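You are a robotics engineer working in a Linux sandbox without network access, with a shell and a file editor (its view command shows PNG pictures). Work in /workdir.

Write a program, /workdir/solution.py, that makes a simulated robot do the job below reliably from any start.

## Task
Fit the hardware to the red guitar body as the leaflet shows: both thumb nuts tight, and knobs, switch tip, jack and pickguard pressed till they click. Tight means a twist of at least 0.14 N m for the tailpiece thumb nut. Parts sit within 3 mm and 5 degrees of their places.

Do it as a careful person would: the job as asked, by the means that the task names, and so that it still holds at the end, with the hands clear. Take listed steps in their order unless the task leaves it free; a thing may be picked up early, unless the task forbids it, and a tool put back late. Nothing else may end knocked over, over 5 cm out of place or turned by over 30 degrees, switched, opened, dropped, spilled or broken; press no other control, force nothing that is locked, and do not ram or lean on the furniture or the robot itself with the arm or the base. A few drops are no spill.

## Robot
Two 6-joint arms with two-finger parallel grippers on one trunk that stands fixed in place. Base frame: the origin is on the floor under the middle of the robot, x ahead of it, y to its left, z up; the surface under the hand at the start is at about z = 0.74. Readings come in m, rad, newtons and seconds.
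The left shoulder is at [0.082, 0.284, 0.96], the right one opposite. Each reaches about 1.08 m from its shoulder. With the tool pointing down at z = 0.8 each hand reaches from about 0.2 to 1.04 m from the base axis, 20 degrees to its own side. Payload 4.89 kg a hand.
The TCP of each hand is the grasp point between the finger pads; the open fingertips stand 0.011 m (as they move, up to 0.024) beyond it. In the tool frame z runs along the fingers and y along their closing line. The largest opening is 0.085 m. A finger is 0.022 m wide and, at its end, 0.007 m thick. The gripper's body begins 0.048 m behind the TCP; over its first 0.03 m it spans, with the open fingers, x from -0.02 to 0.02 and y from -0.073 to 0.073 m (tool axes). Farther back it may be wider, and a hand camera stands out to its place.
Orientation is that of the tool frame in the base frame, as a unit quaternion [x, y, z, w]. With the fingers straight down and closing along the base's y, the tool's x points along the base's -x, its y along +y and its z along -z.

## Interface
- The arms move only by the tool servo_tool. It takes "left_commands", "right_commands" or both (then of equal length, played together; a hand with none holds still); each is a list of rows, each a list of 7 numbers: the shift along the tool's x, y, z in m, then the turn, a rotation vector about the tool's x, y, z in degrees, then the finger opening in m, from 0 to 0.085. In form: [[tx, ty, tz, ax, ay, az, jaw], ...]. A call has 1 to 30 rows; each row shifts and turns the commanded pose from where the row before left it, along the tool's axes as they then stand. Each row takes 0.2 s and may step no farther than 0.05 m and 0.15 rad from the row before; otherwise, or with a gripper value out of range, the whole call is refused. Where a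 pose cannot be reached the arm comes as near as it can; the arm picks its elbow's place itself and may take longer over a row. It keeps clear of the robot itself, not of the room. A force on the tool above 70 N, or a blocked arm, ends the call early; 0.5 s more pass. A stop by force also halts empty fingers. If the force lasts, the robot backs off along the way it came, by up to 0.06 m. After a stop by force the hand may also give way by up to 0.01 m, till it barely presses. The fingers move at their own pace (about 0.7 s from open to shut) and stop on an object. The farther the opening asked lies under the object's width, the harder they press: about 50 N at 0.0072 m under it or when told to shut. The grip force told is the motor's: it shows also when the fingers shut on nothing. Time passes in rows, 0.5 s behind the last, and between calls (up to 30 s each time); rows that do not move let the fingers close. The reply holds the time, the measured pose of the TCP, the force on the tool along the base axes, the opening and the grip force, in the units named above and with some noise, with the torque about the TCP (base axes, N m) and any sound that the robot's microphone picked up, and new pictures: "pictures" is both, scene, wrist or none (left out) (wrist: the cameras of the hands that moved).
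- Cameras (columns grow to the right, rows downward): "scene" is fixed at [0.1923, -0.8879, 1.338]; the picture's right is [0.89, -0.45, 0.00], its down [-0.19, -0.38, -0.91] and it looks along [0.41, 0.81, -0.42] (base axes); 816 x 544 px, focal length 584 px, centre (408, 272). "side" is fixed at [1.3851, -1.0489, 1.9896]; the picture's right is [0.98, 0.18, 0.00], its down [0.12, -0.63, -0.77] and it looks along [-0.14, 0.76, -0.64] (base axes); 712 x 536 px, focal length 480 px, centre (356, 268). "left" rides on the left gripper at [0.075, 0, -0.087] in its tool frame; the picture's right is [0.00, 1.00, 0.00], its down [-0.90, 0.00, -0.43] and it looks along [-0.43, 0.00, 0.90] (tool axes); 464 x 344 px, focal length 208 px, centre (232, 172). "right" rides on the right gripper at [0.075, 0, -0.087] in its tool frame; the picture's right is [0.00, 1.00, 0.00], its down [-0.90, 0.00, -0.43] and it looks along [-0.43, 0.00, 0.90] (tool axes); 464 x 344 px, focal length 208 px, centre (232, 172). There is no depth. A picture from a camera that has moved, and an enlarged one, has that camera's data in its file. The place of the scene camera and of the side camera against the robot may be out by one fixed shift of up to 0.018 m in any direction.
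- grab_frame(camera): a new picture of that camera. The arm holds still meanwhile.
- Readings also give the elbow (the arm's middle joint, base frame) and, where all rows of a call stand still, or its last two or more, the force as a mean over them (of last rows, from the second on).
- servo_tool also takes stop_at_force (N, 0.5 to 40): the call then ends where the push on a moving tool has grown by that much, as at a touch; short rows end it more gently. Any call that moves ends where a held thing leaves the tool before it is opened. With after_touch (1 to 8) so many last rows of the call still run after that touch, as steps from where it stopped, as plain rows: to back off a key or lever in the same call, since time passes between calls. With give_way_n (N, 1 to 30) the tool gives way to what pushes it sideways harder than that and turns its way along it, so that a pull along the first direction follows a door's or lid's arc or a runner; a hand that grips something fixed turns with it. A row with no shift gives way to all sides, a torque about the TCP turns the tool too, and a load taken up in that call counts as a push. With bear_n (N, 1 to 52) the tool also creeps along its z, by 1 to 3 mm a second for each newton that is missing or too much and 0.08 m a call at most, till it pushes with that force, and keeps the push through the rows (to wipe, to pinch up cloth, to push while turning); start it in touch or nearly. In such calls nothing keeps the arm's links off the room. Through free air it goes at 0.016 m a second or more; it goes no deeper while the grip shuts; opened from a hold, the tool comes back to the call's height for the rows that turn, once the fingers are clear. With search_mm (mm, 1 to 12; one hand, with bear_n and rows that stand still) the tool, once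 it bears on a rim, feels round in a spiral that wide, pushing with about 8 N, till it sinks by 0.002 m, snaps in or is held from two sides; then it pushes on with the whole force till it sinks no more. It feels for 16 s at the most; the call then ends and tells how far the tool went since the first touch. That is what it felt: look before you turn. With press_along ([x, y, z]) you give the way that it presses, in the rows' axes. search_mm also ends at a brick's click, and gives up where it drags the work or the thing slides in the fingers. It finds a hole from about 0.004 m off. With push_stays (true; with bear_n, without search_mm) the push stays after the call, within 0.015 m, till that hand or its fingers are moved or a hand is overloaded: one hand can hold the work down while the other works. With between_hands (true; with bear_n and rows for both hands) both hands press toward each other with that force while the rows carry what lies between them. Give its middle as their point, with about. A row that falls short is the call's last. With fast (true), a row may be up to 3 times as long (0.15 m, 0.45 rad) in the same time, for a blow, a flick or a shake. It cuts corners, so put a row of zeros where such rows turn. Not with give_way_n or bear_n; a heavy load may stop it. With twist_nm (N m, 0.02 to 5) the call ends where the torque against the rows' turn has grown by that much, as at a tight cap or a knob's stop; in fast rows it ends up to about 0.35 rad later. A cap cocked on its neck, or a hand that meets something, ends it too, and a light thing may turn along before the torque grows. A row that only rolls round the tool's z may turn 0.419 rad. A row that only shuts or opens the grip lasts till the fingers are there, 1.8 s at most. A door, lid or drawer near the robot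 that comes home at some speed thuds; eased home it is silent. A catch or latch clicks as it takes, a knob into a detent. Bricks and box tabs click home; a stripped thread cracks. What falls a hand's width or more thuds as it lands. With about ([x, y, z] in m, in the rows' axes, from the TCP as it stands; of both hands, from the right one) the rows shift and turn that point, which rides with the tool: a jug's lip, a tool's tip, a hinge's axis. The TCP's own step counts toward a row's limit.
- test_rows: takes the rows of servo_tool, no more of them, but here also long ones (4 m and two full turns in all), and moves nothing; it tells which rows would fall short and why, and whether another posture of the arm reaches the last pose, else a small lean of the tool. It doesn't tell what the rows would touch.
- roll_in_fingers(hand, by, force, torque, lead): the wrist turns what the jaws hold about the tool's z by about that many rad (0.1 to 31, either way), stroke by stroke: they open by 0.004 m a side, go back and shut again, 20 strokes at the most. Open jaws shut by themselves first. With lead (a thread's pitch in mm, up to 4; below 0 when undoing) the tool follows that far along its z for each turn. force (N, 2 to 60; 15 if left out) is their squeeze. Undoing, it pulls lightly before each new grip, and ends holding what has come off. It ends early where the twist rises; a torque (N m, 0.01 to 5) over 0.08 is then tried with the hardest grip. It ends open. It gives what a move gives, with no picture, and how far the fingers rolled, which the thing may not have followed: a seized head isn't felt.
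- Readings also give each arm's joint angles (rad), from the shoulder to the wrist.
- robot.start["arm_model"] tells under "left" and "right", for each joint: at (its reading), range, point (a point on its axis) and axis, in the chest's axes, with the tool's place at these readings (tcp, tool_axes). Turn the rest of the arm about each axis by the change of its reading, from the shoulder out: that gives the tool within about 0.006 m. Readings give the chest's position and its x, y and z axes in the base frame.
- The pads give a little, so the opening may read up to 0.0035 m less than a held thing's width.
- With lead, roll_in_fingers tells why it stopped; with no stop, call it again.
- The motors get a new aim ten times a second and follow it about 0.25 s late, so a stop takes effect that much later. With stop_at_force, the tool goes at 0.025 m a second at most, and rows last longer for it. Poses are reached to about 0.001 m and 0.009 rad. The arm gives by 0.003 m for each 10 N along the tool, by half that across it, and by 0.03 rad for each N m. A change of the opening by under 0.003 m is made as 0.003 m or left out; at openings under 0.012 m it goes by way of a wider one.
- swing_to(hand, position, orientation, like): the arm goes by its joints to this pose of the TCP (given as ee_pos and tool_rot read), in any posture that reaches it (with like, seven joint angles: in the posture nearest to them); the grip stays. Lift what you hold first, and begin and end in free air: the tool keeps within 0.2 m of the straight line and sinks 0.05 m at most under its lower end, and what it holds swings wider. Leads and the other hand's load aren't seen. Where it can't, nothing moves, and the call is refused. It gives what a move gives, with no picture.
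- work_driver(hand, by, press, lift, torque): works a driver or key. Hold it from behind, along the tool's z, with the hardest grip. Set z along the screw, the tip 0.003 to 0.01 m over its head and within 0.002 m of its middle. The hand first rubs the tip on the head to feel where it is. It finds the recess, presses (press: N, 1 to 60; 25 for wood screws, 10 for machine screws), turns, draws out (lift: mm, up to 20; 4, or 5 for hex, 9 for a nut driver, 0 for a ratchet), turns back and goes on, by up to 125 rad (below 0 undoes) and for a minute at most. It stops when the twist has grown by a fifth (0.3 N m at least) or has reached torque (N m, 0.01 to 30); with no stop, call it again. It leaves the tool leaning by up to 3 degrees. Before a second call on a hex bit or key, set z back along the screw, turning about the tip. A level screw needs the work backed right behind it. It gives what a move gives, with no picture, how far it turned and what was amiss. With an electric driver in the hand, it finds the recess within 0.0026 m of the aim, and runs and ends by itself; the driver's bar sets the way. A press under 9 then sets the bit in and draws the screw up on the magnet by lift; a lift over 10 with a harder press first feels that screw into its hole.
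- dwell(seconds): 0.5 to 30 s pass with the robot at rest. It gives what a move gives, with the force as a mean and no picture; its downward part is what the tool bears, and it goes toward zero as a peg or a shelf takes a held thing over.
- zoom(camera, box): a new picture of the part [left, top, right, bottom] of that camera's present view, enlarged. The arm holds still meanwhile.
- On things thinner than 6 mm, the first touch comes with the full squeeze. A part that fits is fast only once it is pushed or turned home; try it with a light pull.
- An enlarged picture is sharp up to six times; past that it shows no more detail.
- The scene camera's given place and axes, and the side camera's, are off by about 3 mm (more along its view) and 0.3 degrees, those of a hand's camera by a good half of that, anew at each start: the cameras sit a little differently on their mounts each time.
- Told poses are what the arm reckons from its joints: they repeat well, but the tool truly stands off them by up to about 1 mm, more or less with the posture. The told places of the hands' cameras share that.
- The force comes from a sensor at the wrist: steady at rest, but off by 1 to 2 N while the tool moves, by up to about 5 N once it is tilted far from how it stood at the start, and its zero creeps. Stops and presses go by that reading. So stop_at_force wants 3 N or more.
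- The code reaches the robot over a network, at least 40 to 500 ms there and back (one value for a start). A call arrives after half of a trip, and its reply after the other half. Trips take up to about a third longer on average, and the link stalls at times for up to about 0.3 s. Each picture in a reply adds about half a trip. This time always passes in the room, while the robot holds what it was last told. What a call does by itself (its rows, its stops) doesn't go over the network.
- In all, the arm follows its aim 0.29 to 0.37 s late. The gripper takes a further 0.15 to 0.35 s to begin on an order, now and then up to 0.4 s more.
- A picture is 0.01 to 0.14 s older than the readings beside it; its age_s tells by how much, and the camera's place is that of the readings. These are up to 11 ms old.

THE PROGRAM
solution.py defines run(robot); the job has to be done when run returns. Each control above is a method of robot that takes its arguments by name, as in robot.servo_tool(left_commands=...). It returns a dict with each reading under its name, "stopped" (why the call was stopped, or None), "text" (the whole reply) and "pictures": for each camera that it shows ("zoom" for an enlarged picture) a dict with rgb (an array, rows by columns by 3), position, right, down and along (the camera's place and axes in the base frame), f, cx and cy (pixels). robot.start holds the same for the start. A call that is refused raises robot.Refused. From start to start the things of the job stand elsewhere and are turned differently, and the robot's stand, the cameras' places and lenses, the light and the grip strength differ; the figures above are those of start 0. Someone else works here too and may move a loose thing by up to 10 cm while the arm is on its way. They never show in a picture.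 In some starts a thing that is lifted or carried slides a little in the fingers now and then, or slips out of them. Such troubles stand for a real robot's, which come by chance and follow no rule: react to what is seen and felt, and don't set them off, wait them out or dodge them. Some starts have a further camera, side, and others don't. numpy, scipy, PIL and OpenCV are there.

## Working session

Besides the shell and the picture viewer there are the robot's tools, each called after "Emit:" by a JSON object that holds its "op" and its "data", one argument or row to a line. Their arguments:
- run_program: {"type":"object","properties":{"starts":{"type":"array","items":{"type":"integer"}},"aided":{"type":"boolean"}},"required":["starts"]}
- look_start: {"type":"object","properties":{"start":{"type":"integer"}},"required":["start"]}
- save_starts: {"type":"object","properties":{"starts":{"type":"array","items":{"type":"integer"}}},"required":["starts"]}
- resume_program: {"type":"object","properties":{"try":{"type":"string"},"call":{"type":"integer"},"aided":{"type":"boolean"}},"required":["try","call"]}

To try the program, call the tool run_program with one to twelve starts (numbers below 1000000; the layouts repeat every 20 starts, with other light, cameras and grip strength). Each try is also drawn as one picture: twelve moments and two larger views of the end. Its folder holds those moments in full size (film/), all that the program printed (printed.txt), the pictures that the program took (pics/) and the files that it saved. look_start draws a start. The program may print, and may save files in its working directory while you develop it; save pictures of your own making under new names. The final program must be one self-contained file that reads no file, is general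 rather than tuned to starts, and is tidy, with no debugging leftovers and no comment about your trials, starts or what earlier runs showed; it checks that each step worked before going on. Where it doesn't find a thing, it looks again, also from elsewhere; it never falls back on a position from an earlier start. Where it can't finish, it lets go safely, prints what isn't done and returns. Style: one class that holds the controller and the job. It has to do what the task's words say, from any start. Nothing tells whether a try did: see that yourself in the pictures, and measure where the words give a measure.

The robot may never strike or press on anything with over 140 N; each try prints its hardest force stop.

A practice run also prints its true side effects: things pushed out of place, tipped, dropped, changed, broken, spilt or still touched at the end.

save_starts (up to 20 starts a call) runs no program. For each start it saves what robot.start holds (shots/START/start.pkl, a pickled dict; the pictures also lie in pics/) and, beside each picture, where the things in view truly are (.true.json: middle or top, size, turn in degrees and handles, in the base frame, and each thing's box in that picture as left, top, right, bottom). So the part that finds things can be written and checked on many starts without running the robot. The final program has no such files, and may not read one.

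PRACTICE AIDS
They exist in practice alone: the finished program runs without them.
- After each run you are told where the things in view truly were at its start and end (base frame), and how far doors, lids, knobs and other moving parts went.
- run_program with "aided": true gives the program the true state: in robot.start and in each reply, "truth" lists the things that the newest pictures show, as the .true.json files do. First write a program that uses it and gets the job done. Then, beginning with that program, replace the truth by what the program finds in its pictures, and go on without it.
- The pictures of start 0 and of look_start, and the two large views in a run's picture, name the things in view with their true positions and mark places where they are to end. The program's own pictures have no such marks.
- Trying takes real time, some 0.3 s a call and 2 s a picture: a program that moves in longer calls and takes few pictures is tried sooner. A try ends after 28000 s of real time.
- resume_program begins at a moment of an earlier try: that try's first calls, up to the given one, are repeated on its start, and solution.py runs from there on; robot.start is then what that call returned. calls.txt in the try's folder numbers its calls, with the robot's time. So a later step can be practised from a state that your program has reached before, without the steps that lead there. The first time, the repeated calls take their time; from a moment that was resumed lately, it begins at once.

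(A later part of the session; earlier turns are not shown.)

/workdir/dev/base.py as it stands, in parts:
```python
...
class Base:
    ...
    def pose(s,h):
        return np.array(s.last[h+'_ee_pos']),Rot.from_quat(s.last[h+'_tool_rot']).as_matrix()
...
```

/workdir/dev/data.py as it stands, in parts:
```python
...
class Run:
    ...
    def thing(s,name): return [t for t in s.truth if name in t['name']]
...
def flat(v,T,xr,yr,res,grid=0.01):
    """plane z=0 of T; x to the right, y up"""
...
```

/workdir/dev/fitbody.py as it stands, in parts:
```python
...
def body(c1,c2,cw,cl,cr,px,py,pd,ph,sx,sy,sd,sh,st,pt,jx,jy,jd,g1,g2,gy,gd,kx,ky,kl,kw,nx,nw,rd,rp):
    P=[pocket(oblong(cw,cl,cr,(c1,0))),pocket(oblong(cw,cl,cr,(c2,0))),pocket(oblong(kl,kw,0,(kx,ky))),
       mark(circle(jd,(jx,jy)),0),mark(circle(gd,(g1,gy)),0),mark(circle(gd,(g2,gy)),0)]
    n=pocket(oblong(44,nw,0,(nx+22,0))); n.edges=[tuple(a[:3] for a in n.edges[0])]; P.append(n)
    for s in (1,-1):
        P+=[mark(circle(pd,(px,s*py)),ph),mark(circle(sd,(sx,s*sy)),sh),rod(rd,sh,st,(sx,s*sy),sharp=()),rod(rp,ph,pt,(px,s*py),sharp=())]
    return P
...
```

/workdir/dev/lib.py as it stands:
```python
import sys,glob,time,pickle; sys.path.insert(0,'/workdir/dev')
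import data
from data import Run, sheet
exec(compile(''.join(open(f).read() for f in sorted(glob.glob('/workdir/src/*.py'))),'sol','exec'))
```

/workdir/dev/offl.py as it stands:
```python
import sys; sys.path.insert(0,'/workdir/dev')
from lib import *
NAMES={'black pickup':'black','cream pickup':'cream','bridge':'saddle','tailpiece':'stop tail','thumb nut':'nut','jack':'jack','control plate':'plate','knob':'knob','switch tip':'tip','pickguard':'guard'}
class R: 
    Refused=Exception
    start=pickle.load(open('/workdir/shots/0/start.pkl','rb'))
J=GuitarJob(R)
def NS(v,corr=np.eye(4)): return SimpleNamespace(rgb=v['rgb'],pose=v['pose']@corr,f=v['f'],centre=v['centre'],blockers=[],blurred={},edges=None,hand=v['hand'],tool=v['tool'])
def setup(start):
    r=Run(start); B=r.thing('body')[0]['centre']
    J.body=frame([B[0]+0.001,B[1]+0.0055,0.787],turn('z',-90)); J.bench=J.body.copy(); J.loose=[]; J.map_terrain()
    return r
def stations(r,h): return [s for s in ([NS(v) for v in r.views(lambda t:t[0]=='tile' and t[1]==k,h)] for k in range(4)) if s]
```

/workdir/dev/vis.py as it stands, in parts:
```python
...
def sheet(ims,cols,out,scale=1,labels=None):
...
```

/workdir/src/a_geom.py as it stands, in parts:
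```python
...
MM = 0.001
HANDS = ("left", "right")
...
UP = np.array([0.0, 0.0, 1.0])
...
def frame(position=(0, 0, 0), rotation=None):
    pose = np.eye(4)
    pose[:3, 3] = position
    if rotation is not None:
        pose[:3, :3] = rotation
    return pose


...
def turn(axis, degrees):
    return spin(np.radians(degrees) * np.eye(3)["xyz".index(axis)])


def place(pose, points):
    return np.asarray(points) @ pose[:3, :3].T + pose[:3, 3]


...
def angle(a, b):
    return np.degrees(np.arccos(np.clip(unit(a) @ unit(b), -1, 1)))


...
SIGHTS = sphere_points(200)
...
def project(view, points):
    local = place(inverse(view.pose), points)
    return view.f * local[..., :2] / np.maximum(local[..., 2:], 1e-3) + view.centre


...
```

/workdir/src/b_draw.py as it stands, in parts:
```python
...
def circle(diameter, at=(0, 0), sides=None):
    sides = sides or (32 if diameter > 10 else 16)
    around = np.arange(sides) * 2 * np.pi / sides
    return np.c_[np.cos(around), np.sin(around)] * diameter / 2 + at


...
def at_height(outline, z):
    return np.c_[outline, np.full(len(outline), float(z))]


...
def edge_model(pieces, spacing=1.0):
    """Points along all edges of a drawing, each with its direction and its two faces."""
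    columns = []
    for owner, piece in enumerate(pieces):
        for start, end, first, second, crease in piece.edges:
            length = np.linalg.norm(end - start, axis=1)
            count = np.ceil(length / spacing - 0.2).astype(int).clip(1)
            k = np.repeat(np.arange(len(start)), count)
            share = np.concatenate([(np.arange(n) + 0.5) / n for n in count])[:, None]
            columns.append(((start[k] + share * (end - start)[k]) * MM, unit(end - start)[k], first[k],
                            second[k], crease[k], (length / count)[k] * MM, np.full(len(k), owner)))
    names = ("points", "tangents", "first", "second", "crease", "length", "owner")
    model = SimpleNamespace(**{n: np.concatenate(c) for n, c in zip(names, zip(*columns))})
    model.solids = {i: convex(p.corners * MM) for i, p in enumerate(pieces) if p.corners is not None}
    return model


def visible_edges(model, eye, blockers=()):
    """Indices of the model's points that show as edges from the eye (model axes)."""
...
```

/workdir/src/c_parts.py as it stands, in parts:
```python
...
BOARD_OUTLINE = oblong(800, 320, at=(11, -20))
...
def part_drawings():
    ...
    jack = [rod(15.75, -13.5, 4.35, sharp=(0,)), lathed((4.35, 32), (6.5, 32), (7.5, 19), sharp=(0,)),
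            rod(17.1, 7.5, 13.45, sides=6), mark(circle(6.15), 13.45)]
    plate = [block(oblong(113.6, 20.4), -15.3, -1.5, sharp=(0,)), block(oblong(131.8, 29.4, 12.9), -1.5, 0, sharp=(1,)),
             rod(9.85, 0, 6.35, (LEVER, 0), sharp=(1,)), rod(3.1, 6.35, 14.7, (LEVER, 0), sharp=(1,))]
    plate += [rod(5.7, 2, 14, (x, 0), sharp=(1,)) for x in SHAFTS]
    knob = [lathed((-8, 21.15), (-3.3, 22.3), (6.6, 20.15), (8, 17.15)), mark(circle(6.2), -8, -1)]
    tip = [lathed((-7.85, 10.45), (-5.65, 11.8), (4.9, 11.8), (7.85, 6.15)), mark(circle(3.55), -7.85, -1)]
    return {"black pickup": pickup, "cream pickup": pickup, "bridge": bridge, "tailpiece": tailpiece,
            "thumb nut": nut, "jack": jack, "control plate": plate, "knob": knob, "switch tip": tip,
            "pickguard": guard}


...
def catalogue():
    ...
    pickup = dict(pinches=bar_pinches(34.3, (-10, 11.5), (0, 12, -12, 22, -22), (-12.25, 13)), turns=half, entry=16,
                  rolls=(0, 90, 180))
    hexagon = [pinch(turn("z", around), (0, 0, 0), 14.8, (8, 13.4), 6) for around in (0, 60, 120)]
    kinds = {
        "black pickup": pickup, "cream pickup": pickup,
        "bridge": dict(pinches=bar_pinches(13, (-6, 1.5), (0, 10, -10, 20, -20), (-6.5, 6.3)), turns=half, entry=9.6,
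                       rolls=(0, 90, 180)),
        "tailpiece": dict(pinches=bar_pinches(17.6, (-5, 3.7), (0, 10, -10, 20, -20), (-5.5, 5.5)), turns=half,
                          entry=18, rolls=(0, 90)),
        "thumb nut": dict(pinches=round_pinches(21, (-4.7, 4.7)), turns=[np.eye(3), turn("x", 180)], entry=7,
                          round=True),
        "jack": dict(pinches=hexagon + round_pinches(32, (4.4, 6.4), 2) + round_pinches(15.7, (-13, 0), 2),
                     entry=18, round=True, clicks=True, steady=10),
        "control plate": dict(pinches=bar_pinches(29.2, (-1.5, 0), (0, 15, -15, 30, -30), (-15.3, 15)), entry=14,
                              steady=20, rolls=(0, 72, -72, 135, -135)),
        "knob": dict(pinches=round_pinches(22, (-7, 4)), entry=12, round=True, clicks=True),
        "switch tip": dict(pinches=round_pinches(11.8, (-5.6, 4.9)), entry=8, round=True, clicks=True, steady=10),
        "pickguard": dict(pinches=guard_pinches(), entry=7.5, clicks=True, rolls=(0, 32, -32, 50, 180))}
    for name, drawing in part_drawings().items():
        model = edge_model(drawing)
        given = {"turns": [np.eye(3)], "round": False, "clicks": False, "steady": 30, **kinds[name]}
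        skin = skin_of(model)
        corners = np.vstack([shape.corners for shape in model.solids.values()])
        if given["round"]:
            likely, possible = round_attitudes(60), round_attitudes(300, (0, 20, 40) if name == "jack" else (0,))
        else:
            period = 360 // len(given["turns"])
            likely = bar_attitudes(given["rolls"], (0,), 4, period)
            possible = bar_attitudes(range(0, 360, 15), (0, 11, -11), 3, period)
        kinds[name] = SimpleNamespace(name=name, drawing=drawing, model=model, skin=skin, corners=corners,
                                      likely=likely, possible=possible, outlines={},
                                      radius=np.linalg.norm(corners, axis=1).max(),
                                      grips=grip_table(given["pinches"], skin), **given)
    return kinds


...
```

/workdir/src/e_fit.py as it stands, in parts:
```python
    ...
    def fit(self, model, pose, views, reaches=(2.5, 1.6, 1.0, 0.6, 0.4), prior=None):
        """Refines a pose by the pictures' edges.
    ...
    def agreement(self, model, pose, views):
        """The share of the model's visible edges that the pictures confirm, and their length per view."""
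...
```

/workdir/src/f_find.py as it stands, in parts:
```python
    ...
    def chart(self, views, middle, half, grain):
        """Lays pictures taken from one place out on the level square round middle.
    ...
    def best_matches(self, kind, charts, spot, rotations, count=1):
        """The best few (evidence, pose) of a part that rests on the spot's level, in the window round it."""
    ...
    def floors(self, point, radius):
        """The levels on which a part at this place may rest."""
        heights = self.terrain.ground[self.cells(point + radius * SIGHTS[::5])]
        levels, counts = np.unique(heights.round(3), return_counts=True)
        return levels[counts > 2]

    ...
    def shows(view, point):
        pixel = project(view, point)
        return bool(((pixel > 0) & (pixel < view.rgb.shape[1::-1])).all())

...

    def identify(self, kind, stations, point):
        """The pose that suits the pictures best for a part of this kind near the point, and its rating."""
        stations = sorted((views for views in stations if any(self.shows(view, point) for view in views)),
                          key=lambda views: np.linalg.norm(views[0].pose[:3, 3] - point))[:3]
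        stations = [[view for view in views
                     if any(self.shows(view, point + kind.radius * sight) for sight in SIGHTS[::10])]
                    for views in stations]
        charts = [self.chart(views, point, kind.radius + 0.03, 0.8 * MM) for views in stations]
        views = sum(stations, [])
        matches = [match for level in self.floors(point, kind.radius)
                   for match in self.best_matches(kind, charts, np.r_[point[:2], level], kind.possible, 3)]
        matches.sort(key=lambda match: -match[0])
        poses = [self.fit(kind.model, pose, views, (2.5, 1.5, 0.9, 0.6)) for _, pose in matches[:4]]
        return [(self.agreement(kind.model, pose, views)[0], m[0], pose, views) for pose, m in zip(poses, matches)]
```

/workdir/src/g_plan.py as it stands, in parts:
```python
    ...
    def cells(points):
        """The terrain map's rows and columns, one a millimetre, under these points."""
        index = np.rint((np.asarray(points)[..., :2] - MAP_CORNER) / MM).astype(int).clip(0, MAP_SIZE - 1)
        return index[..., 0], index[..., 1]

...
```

```bash
cd /workdir && python3 - <<'E'
p='/workdir/src/f_find.py'; s=open(p).read()
i=s.index('    def identify(')
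s=s[:i]+'''    def footing(self, kind, pose):
        """How far the part floats over the ground, and how far its middle overhangs the points it rests on."""
        points = place(pose, kind.skin)
        gaps = points[:, 2] - self.terrain.ground[self.cells(points)]
        gap = np.partition(gaps, 3)[3]
        contacts = cv2.convexHull((points[gaps < gap + 1.2 * MM, :2] / MM).astype(np.float32))
        return gap, max(-cv2.pointPolygonTest(contacts, tuple(pose[:2, 3] / MM), True), 0) * MM

    def rate(self, kind, pose, views):
        """Weighs a pose by the edges that it explains and by how likely a part is to lie so."""
        share, length = self.agreement(kind.model, pose, views)
        gap, overhang = self.footing(kind, pose)
        doubt = min(max(abs(gap) - 2.5 * MM, 0) / 0.03, 0.15) + min(overhang / 0.04, 0.1)
        doubt += kind.top_hard_to_tell * (pose[2, 2] < -0.5)
        return SimpleNamespace(pose=pose, share=share, gap=gap, overhang=overhang, views=views,
                               rating=(share - 0.3) * length / kind.edge_length - doubt)

    def identify(self, kind, stations, point):
        """The pose that suits the pictures best for a part of this kind near the point, with its rating."""
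        stations = sorted((views for views in stations if any(self.shows(view, point) for view in views)),
                          key=lambda views: np.linalg.norm(views[0].pose[:3, 3] - point))[:3]
        stations = [[view for view in views
                     if any(self.shows(view, point + kind.radius * sight) for sight in SIGHTS[::10])]
                    for views in stations]
        charts = [self.chart(views, point, kind.radius + 0.03, 0.8 * MM) for views in stations]
        views, seeds = sum(stations, []), []
        for rotations, count in ((kind.upright, 1), (kind.likely, 2), (kind.possible, 4)):
            matches = [match for level in self.floors(point, kind.radius)
                       for match in self.best_matches(kind, charts, np.r_[point[:2], level], rotations, count)]
            seeds += [pose for _, pose in sorted(matches, key=lambda match: -match[0])[:count]]
        poses = [self.fit(kind.model, seed, views, (2.5, 1.5, 0.9, 0.6), (seed, np.eye(3), (6, 6, 2, 5, 5, 10)))
                 for seed in seeds]
        rated = [self.rate(kind, pose, views) for pose in poses]
        best = max(rated, key=lambda one: one.rating)
        best.all = rated
        return best
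'''
s=s.replace('''self.agreement(kind.model, pose, views)
        gap''','''self.agreement(kind.model, pose, views)
        length *= len(views) / len({view.pose[:3, 3].round(2).tobytes() for view in views})
        gap''')
open(p,'w').write(s)
p='/workdir/src/c_parts.py'; s=open(p).read()
s=s.replace('''        kinds[name] = SimpleNamespace(name=name, drawing=drawing, model=model, skin=skin, corners=corners,
                                      likely=likely, possible=possible, outlines={},
''','''        edge_length = model.length[visible_edges(model, np.array([0.05, 0.05, 0.25]))].sum()
        kinds[name] = SimpleNamespace(name=name, drawing=drawing, model=model, skin=skin, corners=corners,
                                      likely=likely, possible=possible, outlines={}, edge_length=edge_length,
                                      upright=possible[possible[:, 2, 2] > 0.9999],
''')
s=s.replace('''"steady": 30, **kinds[name]}''','''"steady": 30, "top_hard_to_tell": 0.04, **kinds[name]}''')
s=s.replace("entry=18, rolls=(0, 90)),","entry=18, rolls=(0, 90), top_hard_to_tell=0.2),")
s=s.replace("entry=7,\n                          round=True)","entry=7,\n                          round=True, top_hard_to_tell=0)")
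open(p,'w').write(s)
E
cat > /tmp/t4.py <<'E'
import sys; sys.path.insert(0,'/workdir/dev')
from offl import *
mode=sys.argv[1]; out={}; stat={}
for st in map(int,sys.argv[2:]):
  r=setup(st); S={h:stations(r,h) for h in HANDS}
  for name,k in J.kinds.items():
    h='left' if list(J.kinds).index(name)<5 else 'right'
    for T in r.thing(NAMES[name]):
        ss=S[h] if mode=='s' else [[NS(v)] for v in r.views(lambda t:t[0]=='part' and np.allclose(t[2],T['centre']),h)]
        if len(ss)<2: continue
        b=J.identify(k,ss,np.array(T['centre'])+[0.003,-0.002,0]); p=b.pose
        tl=angle(p[:3,2],UP); tl=min(tl,180-tl) if name=='thumb nut' else tl
        d=1e3*np.linalg.norm(p[:3,3]-T['centre'])
        others=[x.rating for x in b.all if angle(x.pose[:3,2],p[:3,2])>40 and (name!='thumb nut' or angle(x.pose[:3,2],p[:3,2])<140)]
        stat.setdefault(name,[]).append((b.share,b.rating,b.rating-max(others+[-1]),abs(b.gap)*1e3))
        if abs(tl-T['tilt'])>7 or d>7:
            out.setdefault(name,[]).append('%2d true tilt %3d | d%.1f '%(st,T['tilt'],d)+' '.join('[%.2f s%.2f t%d g%.0f o%.0f]'%(x.rating,x.share,angle(x.pose[:3,2],UP),x.gap*1e3,x.overhang*1e3) for x in sorted(b.all,key=lambda x:-x.rating)[:3]))
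for n in stat:
    a=np.array(stat[n]); print(n,len(a),'min share %.2f rating %.2f margin %.2f maxgap %.1f'%(*a.min(0)[:3],a[:,3].max()),'median',np.median(a,0).round(2))
    for l in out.get(n,[]): print('    ',l)
E
(python3 /tmp/t4.py s 0 19 22 23 24 25 26 28 34 35 37 38 > /tmp/o1 2>&1 &  python3 /tmp/t4.py p 0 19 22 23 24 25 26 28 34 35 37 38 > /tmp/o2 2>&1; wait); cat /tmp/o1; echo; cat /tmp/o2
```

```text
black pickup 12 min share 0.62 rating 0.22 margin 0.11 maxgap 4.1 median [0.71 0.42 0.21 2.11]
cream pickup 12 min share 0.68 rating 0.42 margin 0.12 maxgap 2.9 median [0.77 0.49 0.2  1.83]
bridge 12 min share 0.62 rating 0.09 margin 0.01 maxgap 6.7 median [0.76 0.45 0.23 1.42]
      0 true tilt   0 | d1.3 [0.15 s0.84 t177 g-1 o0] [0.15 s0.84 t177 g-1 o0] [0.13 s0.72 t150 g-1 o0]
     34 true tilt   0 | d3.0 [0.53 s0.69 t7 g-0 o0] [0.53 s0.69 t7 g-0 o0] [0.53 s0.69 t7 g-0 o0]
     37 true tilt   0 | d3.0 [0.47 s0.70 t23 g-2 o2] [0.42 s0.60 t1 g0 o0] [0.42 s0.77 t179 g1 o0]
tailpiece 12 min share 0.47 rating 0.06 margin 0.00 maxgap 8.4 median [0.6  0.24 0.18 1.86]
     19 true tilt   0 | d4.8 [0.23 s0.63 t12 g-8 o7] [0.23 s0.57 t1 g-9 o0] [0.10 s0.54 t24 g-9 o4]
     22 true tilt   0 | d4.8 [0.22 s0.47 t78 g-0 o0] [0.07 s0.46 t3 g-2 o16] [0.07 s0.46 t3 g-2 o16]
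     38 true tilt   0 | d4.1 [0.48 s0.62 t75 g-1 o0] [0.48 s0.61 t104 g-1 o0] [0.27 s0.52 t0 g-2 o0]
thumb nut 24 min share 0.54 rating 0.10 margin 0.13 maxgap 4.9 median [0.64 0.31 1.31 1.32]
jack 12 min share 0.49 rating 0.20 margin 0.07 maxgap 4.2 median [0.72 0.39 0.31 1.23]
     28 true tilt   0 | d7.2 [0.56 s0.74 t3 g-3 o5] [0.53 s0.80 t1 g-9 o6] [0.49 s0.77 t173 g1 o6]
control plate 12 min share 0.53 rating 0.37 margin 0.40 maxgap 4.0 median [0.69 0.72 1.72 0.65]
knob 36 min share 0.51 rating 0.16 margin 0.00 maxgap 3.7 median [0.63 0.37 0.12 0.93]
     24 true tilt   0 | d2.7 [0.35 s0.68 t175 g-2 o0] [0.35 s0.68 t175 g-2 o0] [0.28 s0.57 t2 g0 o0]
     34 true tilt   0 | d3.0 [0.23 s0.60 t176 g-2 o0] [0.23 s0.60 t176 g-2 o0] [0.23 s0.56 t1 g0 o0]
switch tip 12 min share 0.64 rating 0.29 margin 0.03 maxgap 4.5 median [0.82 0.46 0.09 0.59]
      0 true tilt  90 | d2.6 [0.63 s0.97 t82 g0 o0] [0.61 s0.97 t83 g0 o0] [0.57 s0.79 t74 g0 o0]
     19 true tilt  90 | d1.6 [0.47 s0.84 t77 g0 o0] [0.47 s0.94 t96 g0 o0] [0.42 s0.77 t66 g1 o1]
pickguard 12 min share 0.64 rating 0.41 margin 0.22 maxgap 4.0 median [0.74 0.67 1.1  1.08]

black pickup 12 min share 0.55 rating 0.06 margin 0.01 maxgap 3.5 median [0.68 0.34 0.21 1.42]
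     37 true tilt  20 | d5.9 [0.06 s0.55 t104 g1 o4] [0.04 s0.43 t122 g-1 o0] [-0.00 s0.40 t8 g1 o16]
cream pickup 12 min share 0.63 rating 0.29 margin 0.09 maxgap 4.0 median [0.74 0.41 0.18 1.77]
bridge 12 min share 0.68 rating 0.28 margin 0.04 maxgap 2.6 median [0.77 0.46 0.24 1.46]
     37 true tilt   0 | d4.6 [0.28 s0.68 t8 g2 o3] [0.25 s0.79 t175 g0 o0] [0.25 s0.79 t175 g0 o0]
tailpiece 12 min share 0.51 rating 0.21 margin 0.06 maxgap 3.6 median [0.62 0.3  0.18 1.65]
     26 true tilt   0 | d3.9 [0.27 s0.58 t91 g-2 o0] [0.21 s0.58 t90 g-2 o4] [0.14 s0.55 t3 g-2 o20]
     37 true tilt   0 | d3.2 [0.32 s0.61 t17 g1 o0] [0.28 s0.59 t2 g1 o0] [0.21 s0.51 t2 g-1 o0]
thumb nut 24 min share 0.53 rating 0.15 margin 0.16 maxgap 4.5 median [0.71 0.35 1.34 1.4 ]
jack 12 min share 0.50 rating 0.20 margin 0.12 maxgap 9.8 median [0.77 0.43 0.47 1.07]
control plate 12 min share 0.57 rating 0.36 margin 0.45 maxgap 2.8 median [0.66 0.46 1.45 0.79]
knob 36 min share 0.57 rating 0.23 margin 0.05 maxgap 4.7 median [0.64 0.32 0.2  0.46]
switch tip 12 min share 0.71 rating 0.33 margin 0.03 maxgap 5.1 median [0.84 0.44 0.19 0.76]
pickguard 12 min share 0.70 rating 0.49 margin 0.68 maxgap 3.7 median [0.79 0.6  1.56 0.65]
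```

```bash
cd /workdir && python3 - <<'E'
p='/workdir/src/b_draw.py'; s=open(p).read()
s=s.replace('''    """Points along all edges of a drawing, each with its direction and its two faces."""
    columns = []
    for owner, piece in enumerate(pieces):
''','''    """Points along all edges of a drawing, each with its direction, its two faces and the length it counts for."""
    columns = []
    for owner, piece in enumerate(pieces):
        weight = 2.5 if piece.corners is None and len(piece.edges[0][0]) <= 16 else 1
''').replace("(length / count)[k] * MM,","weight * (length / count)[k] * MM,")
open(p,'w').write(s)
p='/workdir/src/f_find.py'; s=open(p).read()
s=s.replace('''        doubt += kind.top_hard_to_tell * (pose[2, 2] < -0.5)
''','''        doubt += kind.upright_bias * min(1 - pose[2, 2], 1.5)
''')
open(p,'w').write(s)
p='/workdir/src/c_parts.py'; s=open(p).read()
s=s.replace('"top_hard_to_tell": 0.04','"upright_bias": 0.05').replace("top_hard_to_tell=0.2","upright_bias=0.14").replace("top_hard_to_tell=0)","upright_bias=0)")
open(p,'w').write(s)
E
(python3 /tmp/t4.py s 0 19 22 23 24 25 26 28 34 35 37 38 > /tmp/o1 2>&1 &  python3 /tmp/t4.py p 0 19 22 23 24 25 26 28 34 35 37 38 > /tmp/o2 2>&1; wait); cat /tmp/o1; echo; cat /tmp/o2
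```

```text
black pickup 12 min share 0.60 rating 0.20 margin 0.15 maxgap 4.3 median [0.71 0.44 0.3  2.02]
cream pickup 12 min share 0.66 rating 0.38 margin 0.18 maxgap 2.9 median [0.73 0.44 0.26 1.77]
bridge 12 min share 0.62 rating 0.20 margin 0.01 maxgap 3.4 median [0.73 0.42 0.23 1.55]
     34 true tilt   0 | d3.0 [0.53 s0.69 t7 g-0 o0] [0.53 s0.69 t7 g-0 o0] [0.53 s0.69 t7 g-0 o0]
     37 true tilt   0 | d3.1 [0.42 s0.66 t22 g-2 o2] [0.41 s0.77 t179 g1 o0] [0.41 s0.77 t179 g1 o0]
tailpiece 12 min share 0.48 rating 0.12 margin 0.16 maxgap 3.7 median [0.56 0.25 0.28 1.66]
     22 true tilt   0 | d3.6 [0.12 s0.48 t8 g-3 o2] [0.07 s0.48 t4 g-3 o11] [0.07 s0.48 t4 g-3 o11]
     24 true tilt  13 | d2.9 [0.15 s0.53 t4 g-2 o2] [0.04 s0.61 t4 g-9 o3] [0.04 s0.61 t4 g-9 o3]
thumb nut 24 min share 0.47 rating 0.09 margin 0.01 maxgap 4.9 median [0.64 0.32 1.31 1.29]
     25 true tilt  90 | d4.3 [0.11 s0.47 t80 g1 o0] [0.10 s0.55 t87 g-1 o0] [0.09 s0.53 t93 g-1 o0]
jack 12 min share 0.49 rating 0.15 margin 0.16 maxgap 4.7 median [0.71 0.39 0.35 1.44]
control plate 12 min share 0.53 rating 0.37 margin 0.44 maxgap 4.0 median [0.69 0.72 1.72 0.65]
knob 36 min share 0.51 rating 0.16 margin 0.08 maxgap 3.7 median [0.63 0.36 0.84 0.72]
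     24 true tilt   0 | d6.4 [0.29 s0.63 t34 g0 o2] [0.28 s0.57 t2 g0 o0] [0.28 s0.57 t2 g0 o0]
switch tip 12 min share 0.62 rating 0.25 margin 0.05 maxgap 4.5 median [0.79 0.41 0.08 0.55]
      0 true tilt  90 | d2.6 [0.58 s0.97 t82 g0 o0] [0.57 s0.97 t83 g0 o0] [0.53 s0.79 t74 g0 o0]
     19 true tilt  90 | d1.6 [0.44 s0.84 t77 g0 o0] [0.42 s0.94 t96 g0 o0] [0.39 s0.77 t71 g0 o1]
     22 true tilt  90 | d3.1 [0.43 s0.68 t74 g2 o0] [0.43 s0.68 t74 g2 o0] [0.37 s0.67 t70 g2 o0]
pickguard 12 min share 0.63 rating 0.31 margin 0.30 maxgap 4.0 median [0.74 0.64 1.09 0.69]

black pickup 12 min share 0.40 rating 0.00 margin 0.01 maxgap 3.4 median [0.68 0.34 0.29 1.54]
     37 true tilt  20 | d3.3 [0.00 s0.40 t8 g2 o25] [0.00 s0.40 t8 g2 o25] [-0.01 s0.43 t122 g-1 o0]
cream pickup 12 min share 0.62 rating 0.28 margin 0.19 maxgap 4.1 median [0.73 0.4  0.26 1.81]
bridge 12 min share 0.70 rating 0.30 margin 0.12 maxgap 2.6 median [0.77 0.47 0.3  1.48]
     37 true tilt   0 | d4.9 [0.35 s0.72 t8 g3 o2] [0.23 s0.80 t175 g0 o0] [0.23 s0.80 t175 g0 o0]
tailpiece 12 min share 0.56 rating 0.21 margin 0.16 maxgap 3.8 median [0.66 0.32 0.3  1.48]
     37 true tilt   0 | d4.5 [0.21 s0.61 t7 g2 o2] [0.18 s0.50 t2 g-1 o0] [0.11 s0.53 t4 g-2 o34]
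thumb nut 24 min share 0.65 rating 0.23 margin 0.20 maxgap 4.4 median [0.73 0.4  1.4  1.7 ]
jack 12 min share 0.50 rating 0.16 margin 0.20 maxgap 9.7 median [0.79 0.46 0.56 1.09]
control plate 12 min share 0.57 rating 0.36 margin 0.48 maxgap 2.8 median [0.66 0.46 1.45 0.79]
knob 36 min share 0.57 rating 0.23 margin 0.09 maxgap 4.7 median [0.64 0.32 0.32 0.46]
switch tip 12 min share 0.71 rating 0.30 margin 0.05 maxgap 5.1 median [0.84 0.4  0.19 0.77]
pickguard 12 min share 0.70 rating 0.47 margin 0.64 maxgap 3.7 median [0.78 0.57 1.53 0.53]
```

```bash
cd /workdir && sed -i 's/(0, 11, -11), 3, period/(0, 11, -11, 22, -22), 3, period/' src/c_parts.py && cat > /tmp/t5.py <<'E'
import sys; sys.path.insert(0,'/workdir/dev')
from offl import *
ims=[]
for st in (23,34,28):
  r=setup(st); L=r.thing('leaflet')[0]; print(L['centre'],L['yaw'],J.body[:3,3])
  T=frame([*L['centre'][:2],0.74],turn('z',L['yaw']))
  for v in r.views(lambda t:t==('frame',1) or t==('cal',1),'left')[-2:]:
    v=NS(v); im=cv2.resize(v.rgb,None,fx=1.4,fy=1.4,interpolation=cv2.INTER_CUBIC)
    lean=np.radians(27); o=np.array([0,-0.0965,0.003]); up=np.array([0,np.sin(lean),np.cos(lean)])
    Q=[o+[-0.21,0,0],o+[0.21,0,0],o+[0.21,0,0]+0.297*up,o+[-0.21,0,0]+0.297*up]
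    P=np.vstack([np.linspace(Q[i],Q[(i+1)%4],60) for i in range(4)])
    P=np.vstack([place(T,P),place(J.bench,at_height(np.vstack([np.linspace(BOARD_OUTLINE[i],BOARD_OUTLINE[(i+1)%4],100) for i in range(4)]),-38)*MM)])
    for u in project(v,P)*1.4: cv2.circle(im,(int(u[0]),int(u[1])),1,(0,255,0),-1)
    ims.append(im)
sheet(ims,2,'/workdir/view/a.png')
E
python3 /tmp/t5.py
```

```text
[1.09, -0.01, 0.873] -90.0 [0.785  0.0005 0.787 ]
[1.036, 0.08, 0.873] -97.0 [0.735  0.1005 0.787 ]
[1.039, 0.018, 0.873] -77.0 [0.735  0.0005 0.787 ]
```

View /workdir/view/a.png

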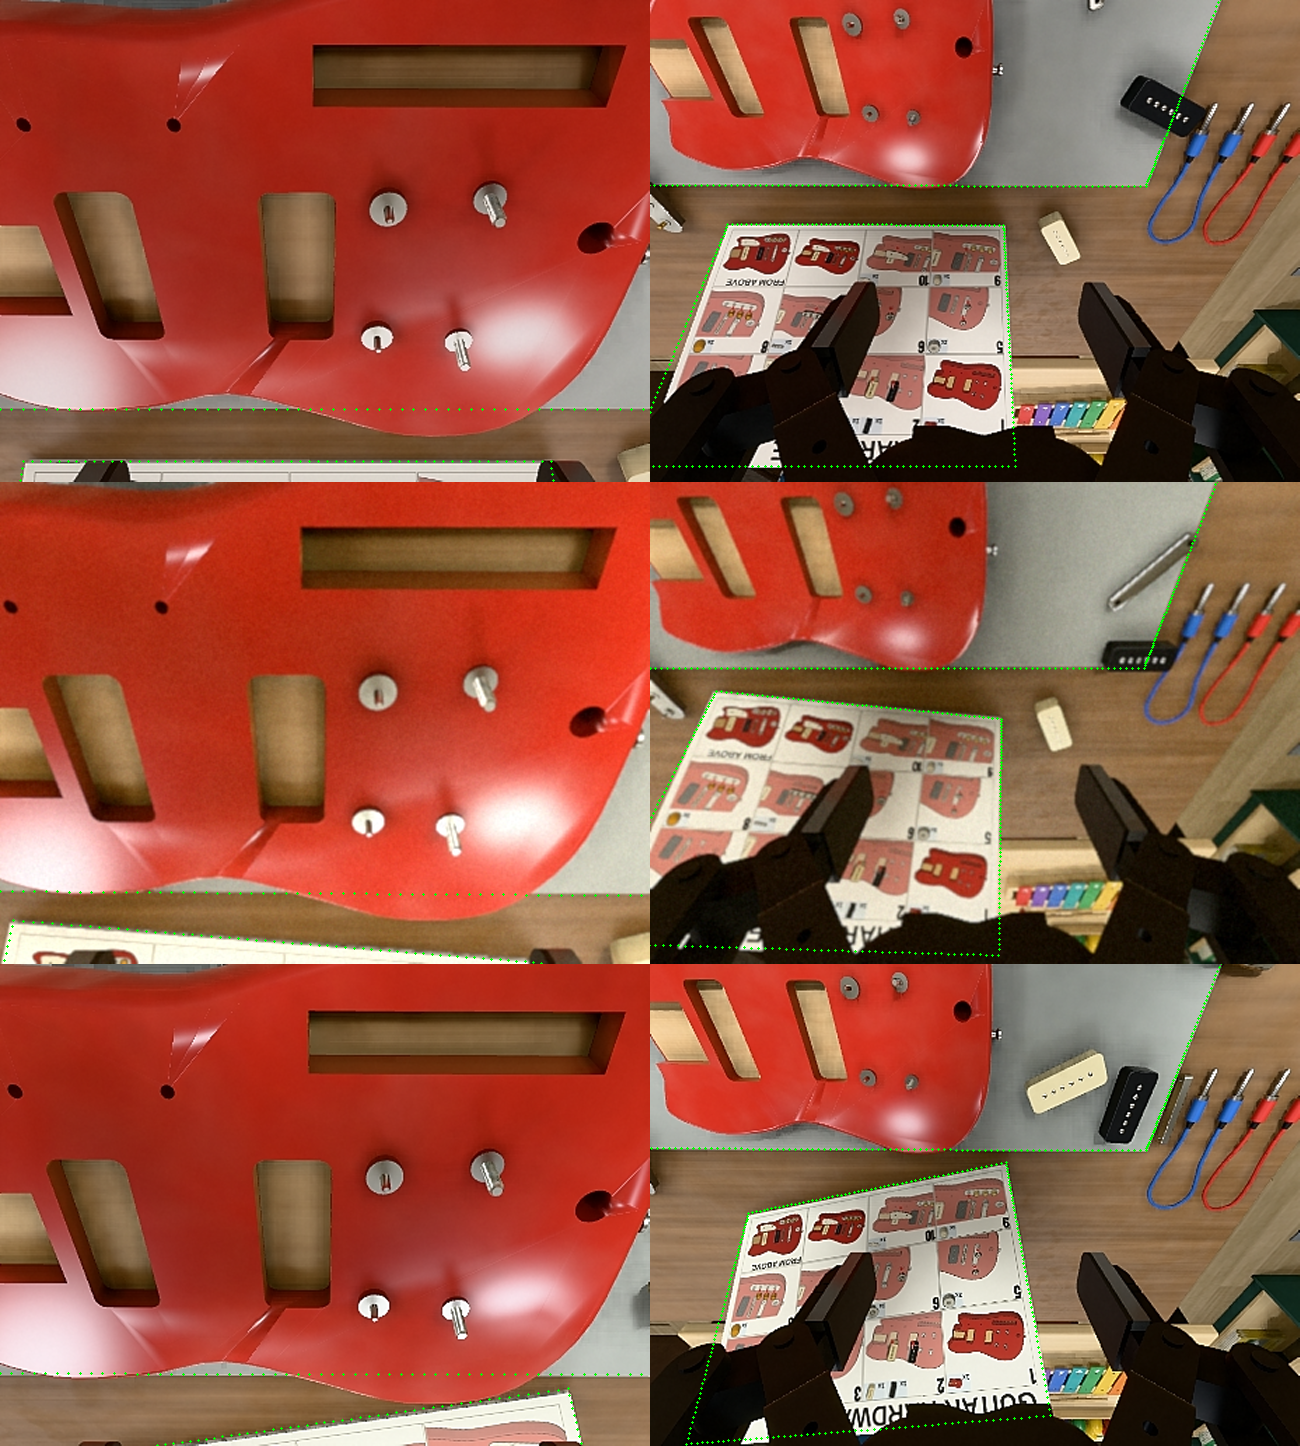

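```bash
cd /workdir && cat > /tmp/t6.py <<'E'
import sys; sys.path.insert(0,'/workdir/dev')
from offl import *
ims=[]
for st,h,n in ((28,'left','blue'),(23,'right','yellow'),(34,'left','blue')):
  r=setup(st); L=sorted(r.thing(n),key=lambda t:abs(t['centre'][1]))[0]
  T=frame([*L['centre'][:2],0.747])
  W=None
  for v in r.views(lambda t:t==('tile',2),h):
    im=data.flat(v,T,(-0.05,0.2),(-0.04,0.04),0.00022,0.01); W=im if W is None else np.where(W.min(2,keepdims=True)>0,W,im)
  ims.append(W)
sheet(ims,1,'/workdir/view/a.png')
E
python3 /tmp/t6.py
```

```text
(no output)
```

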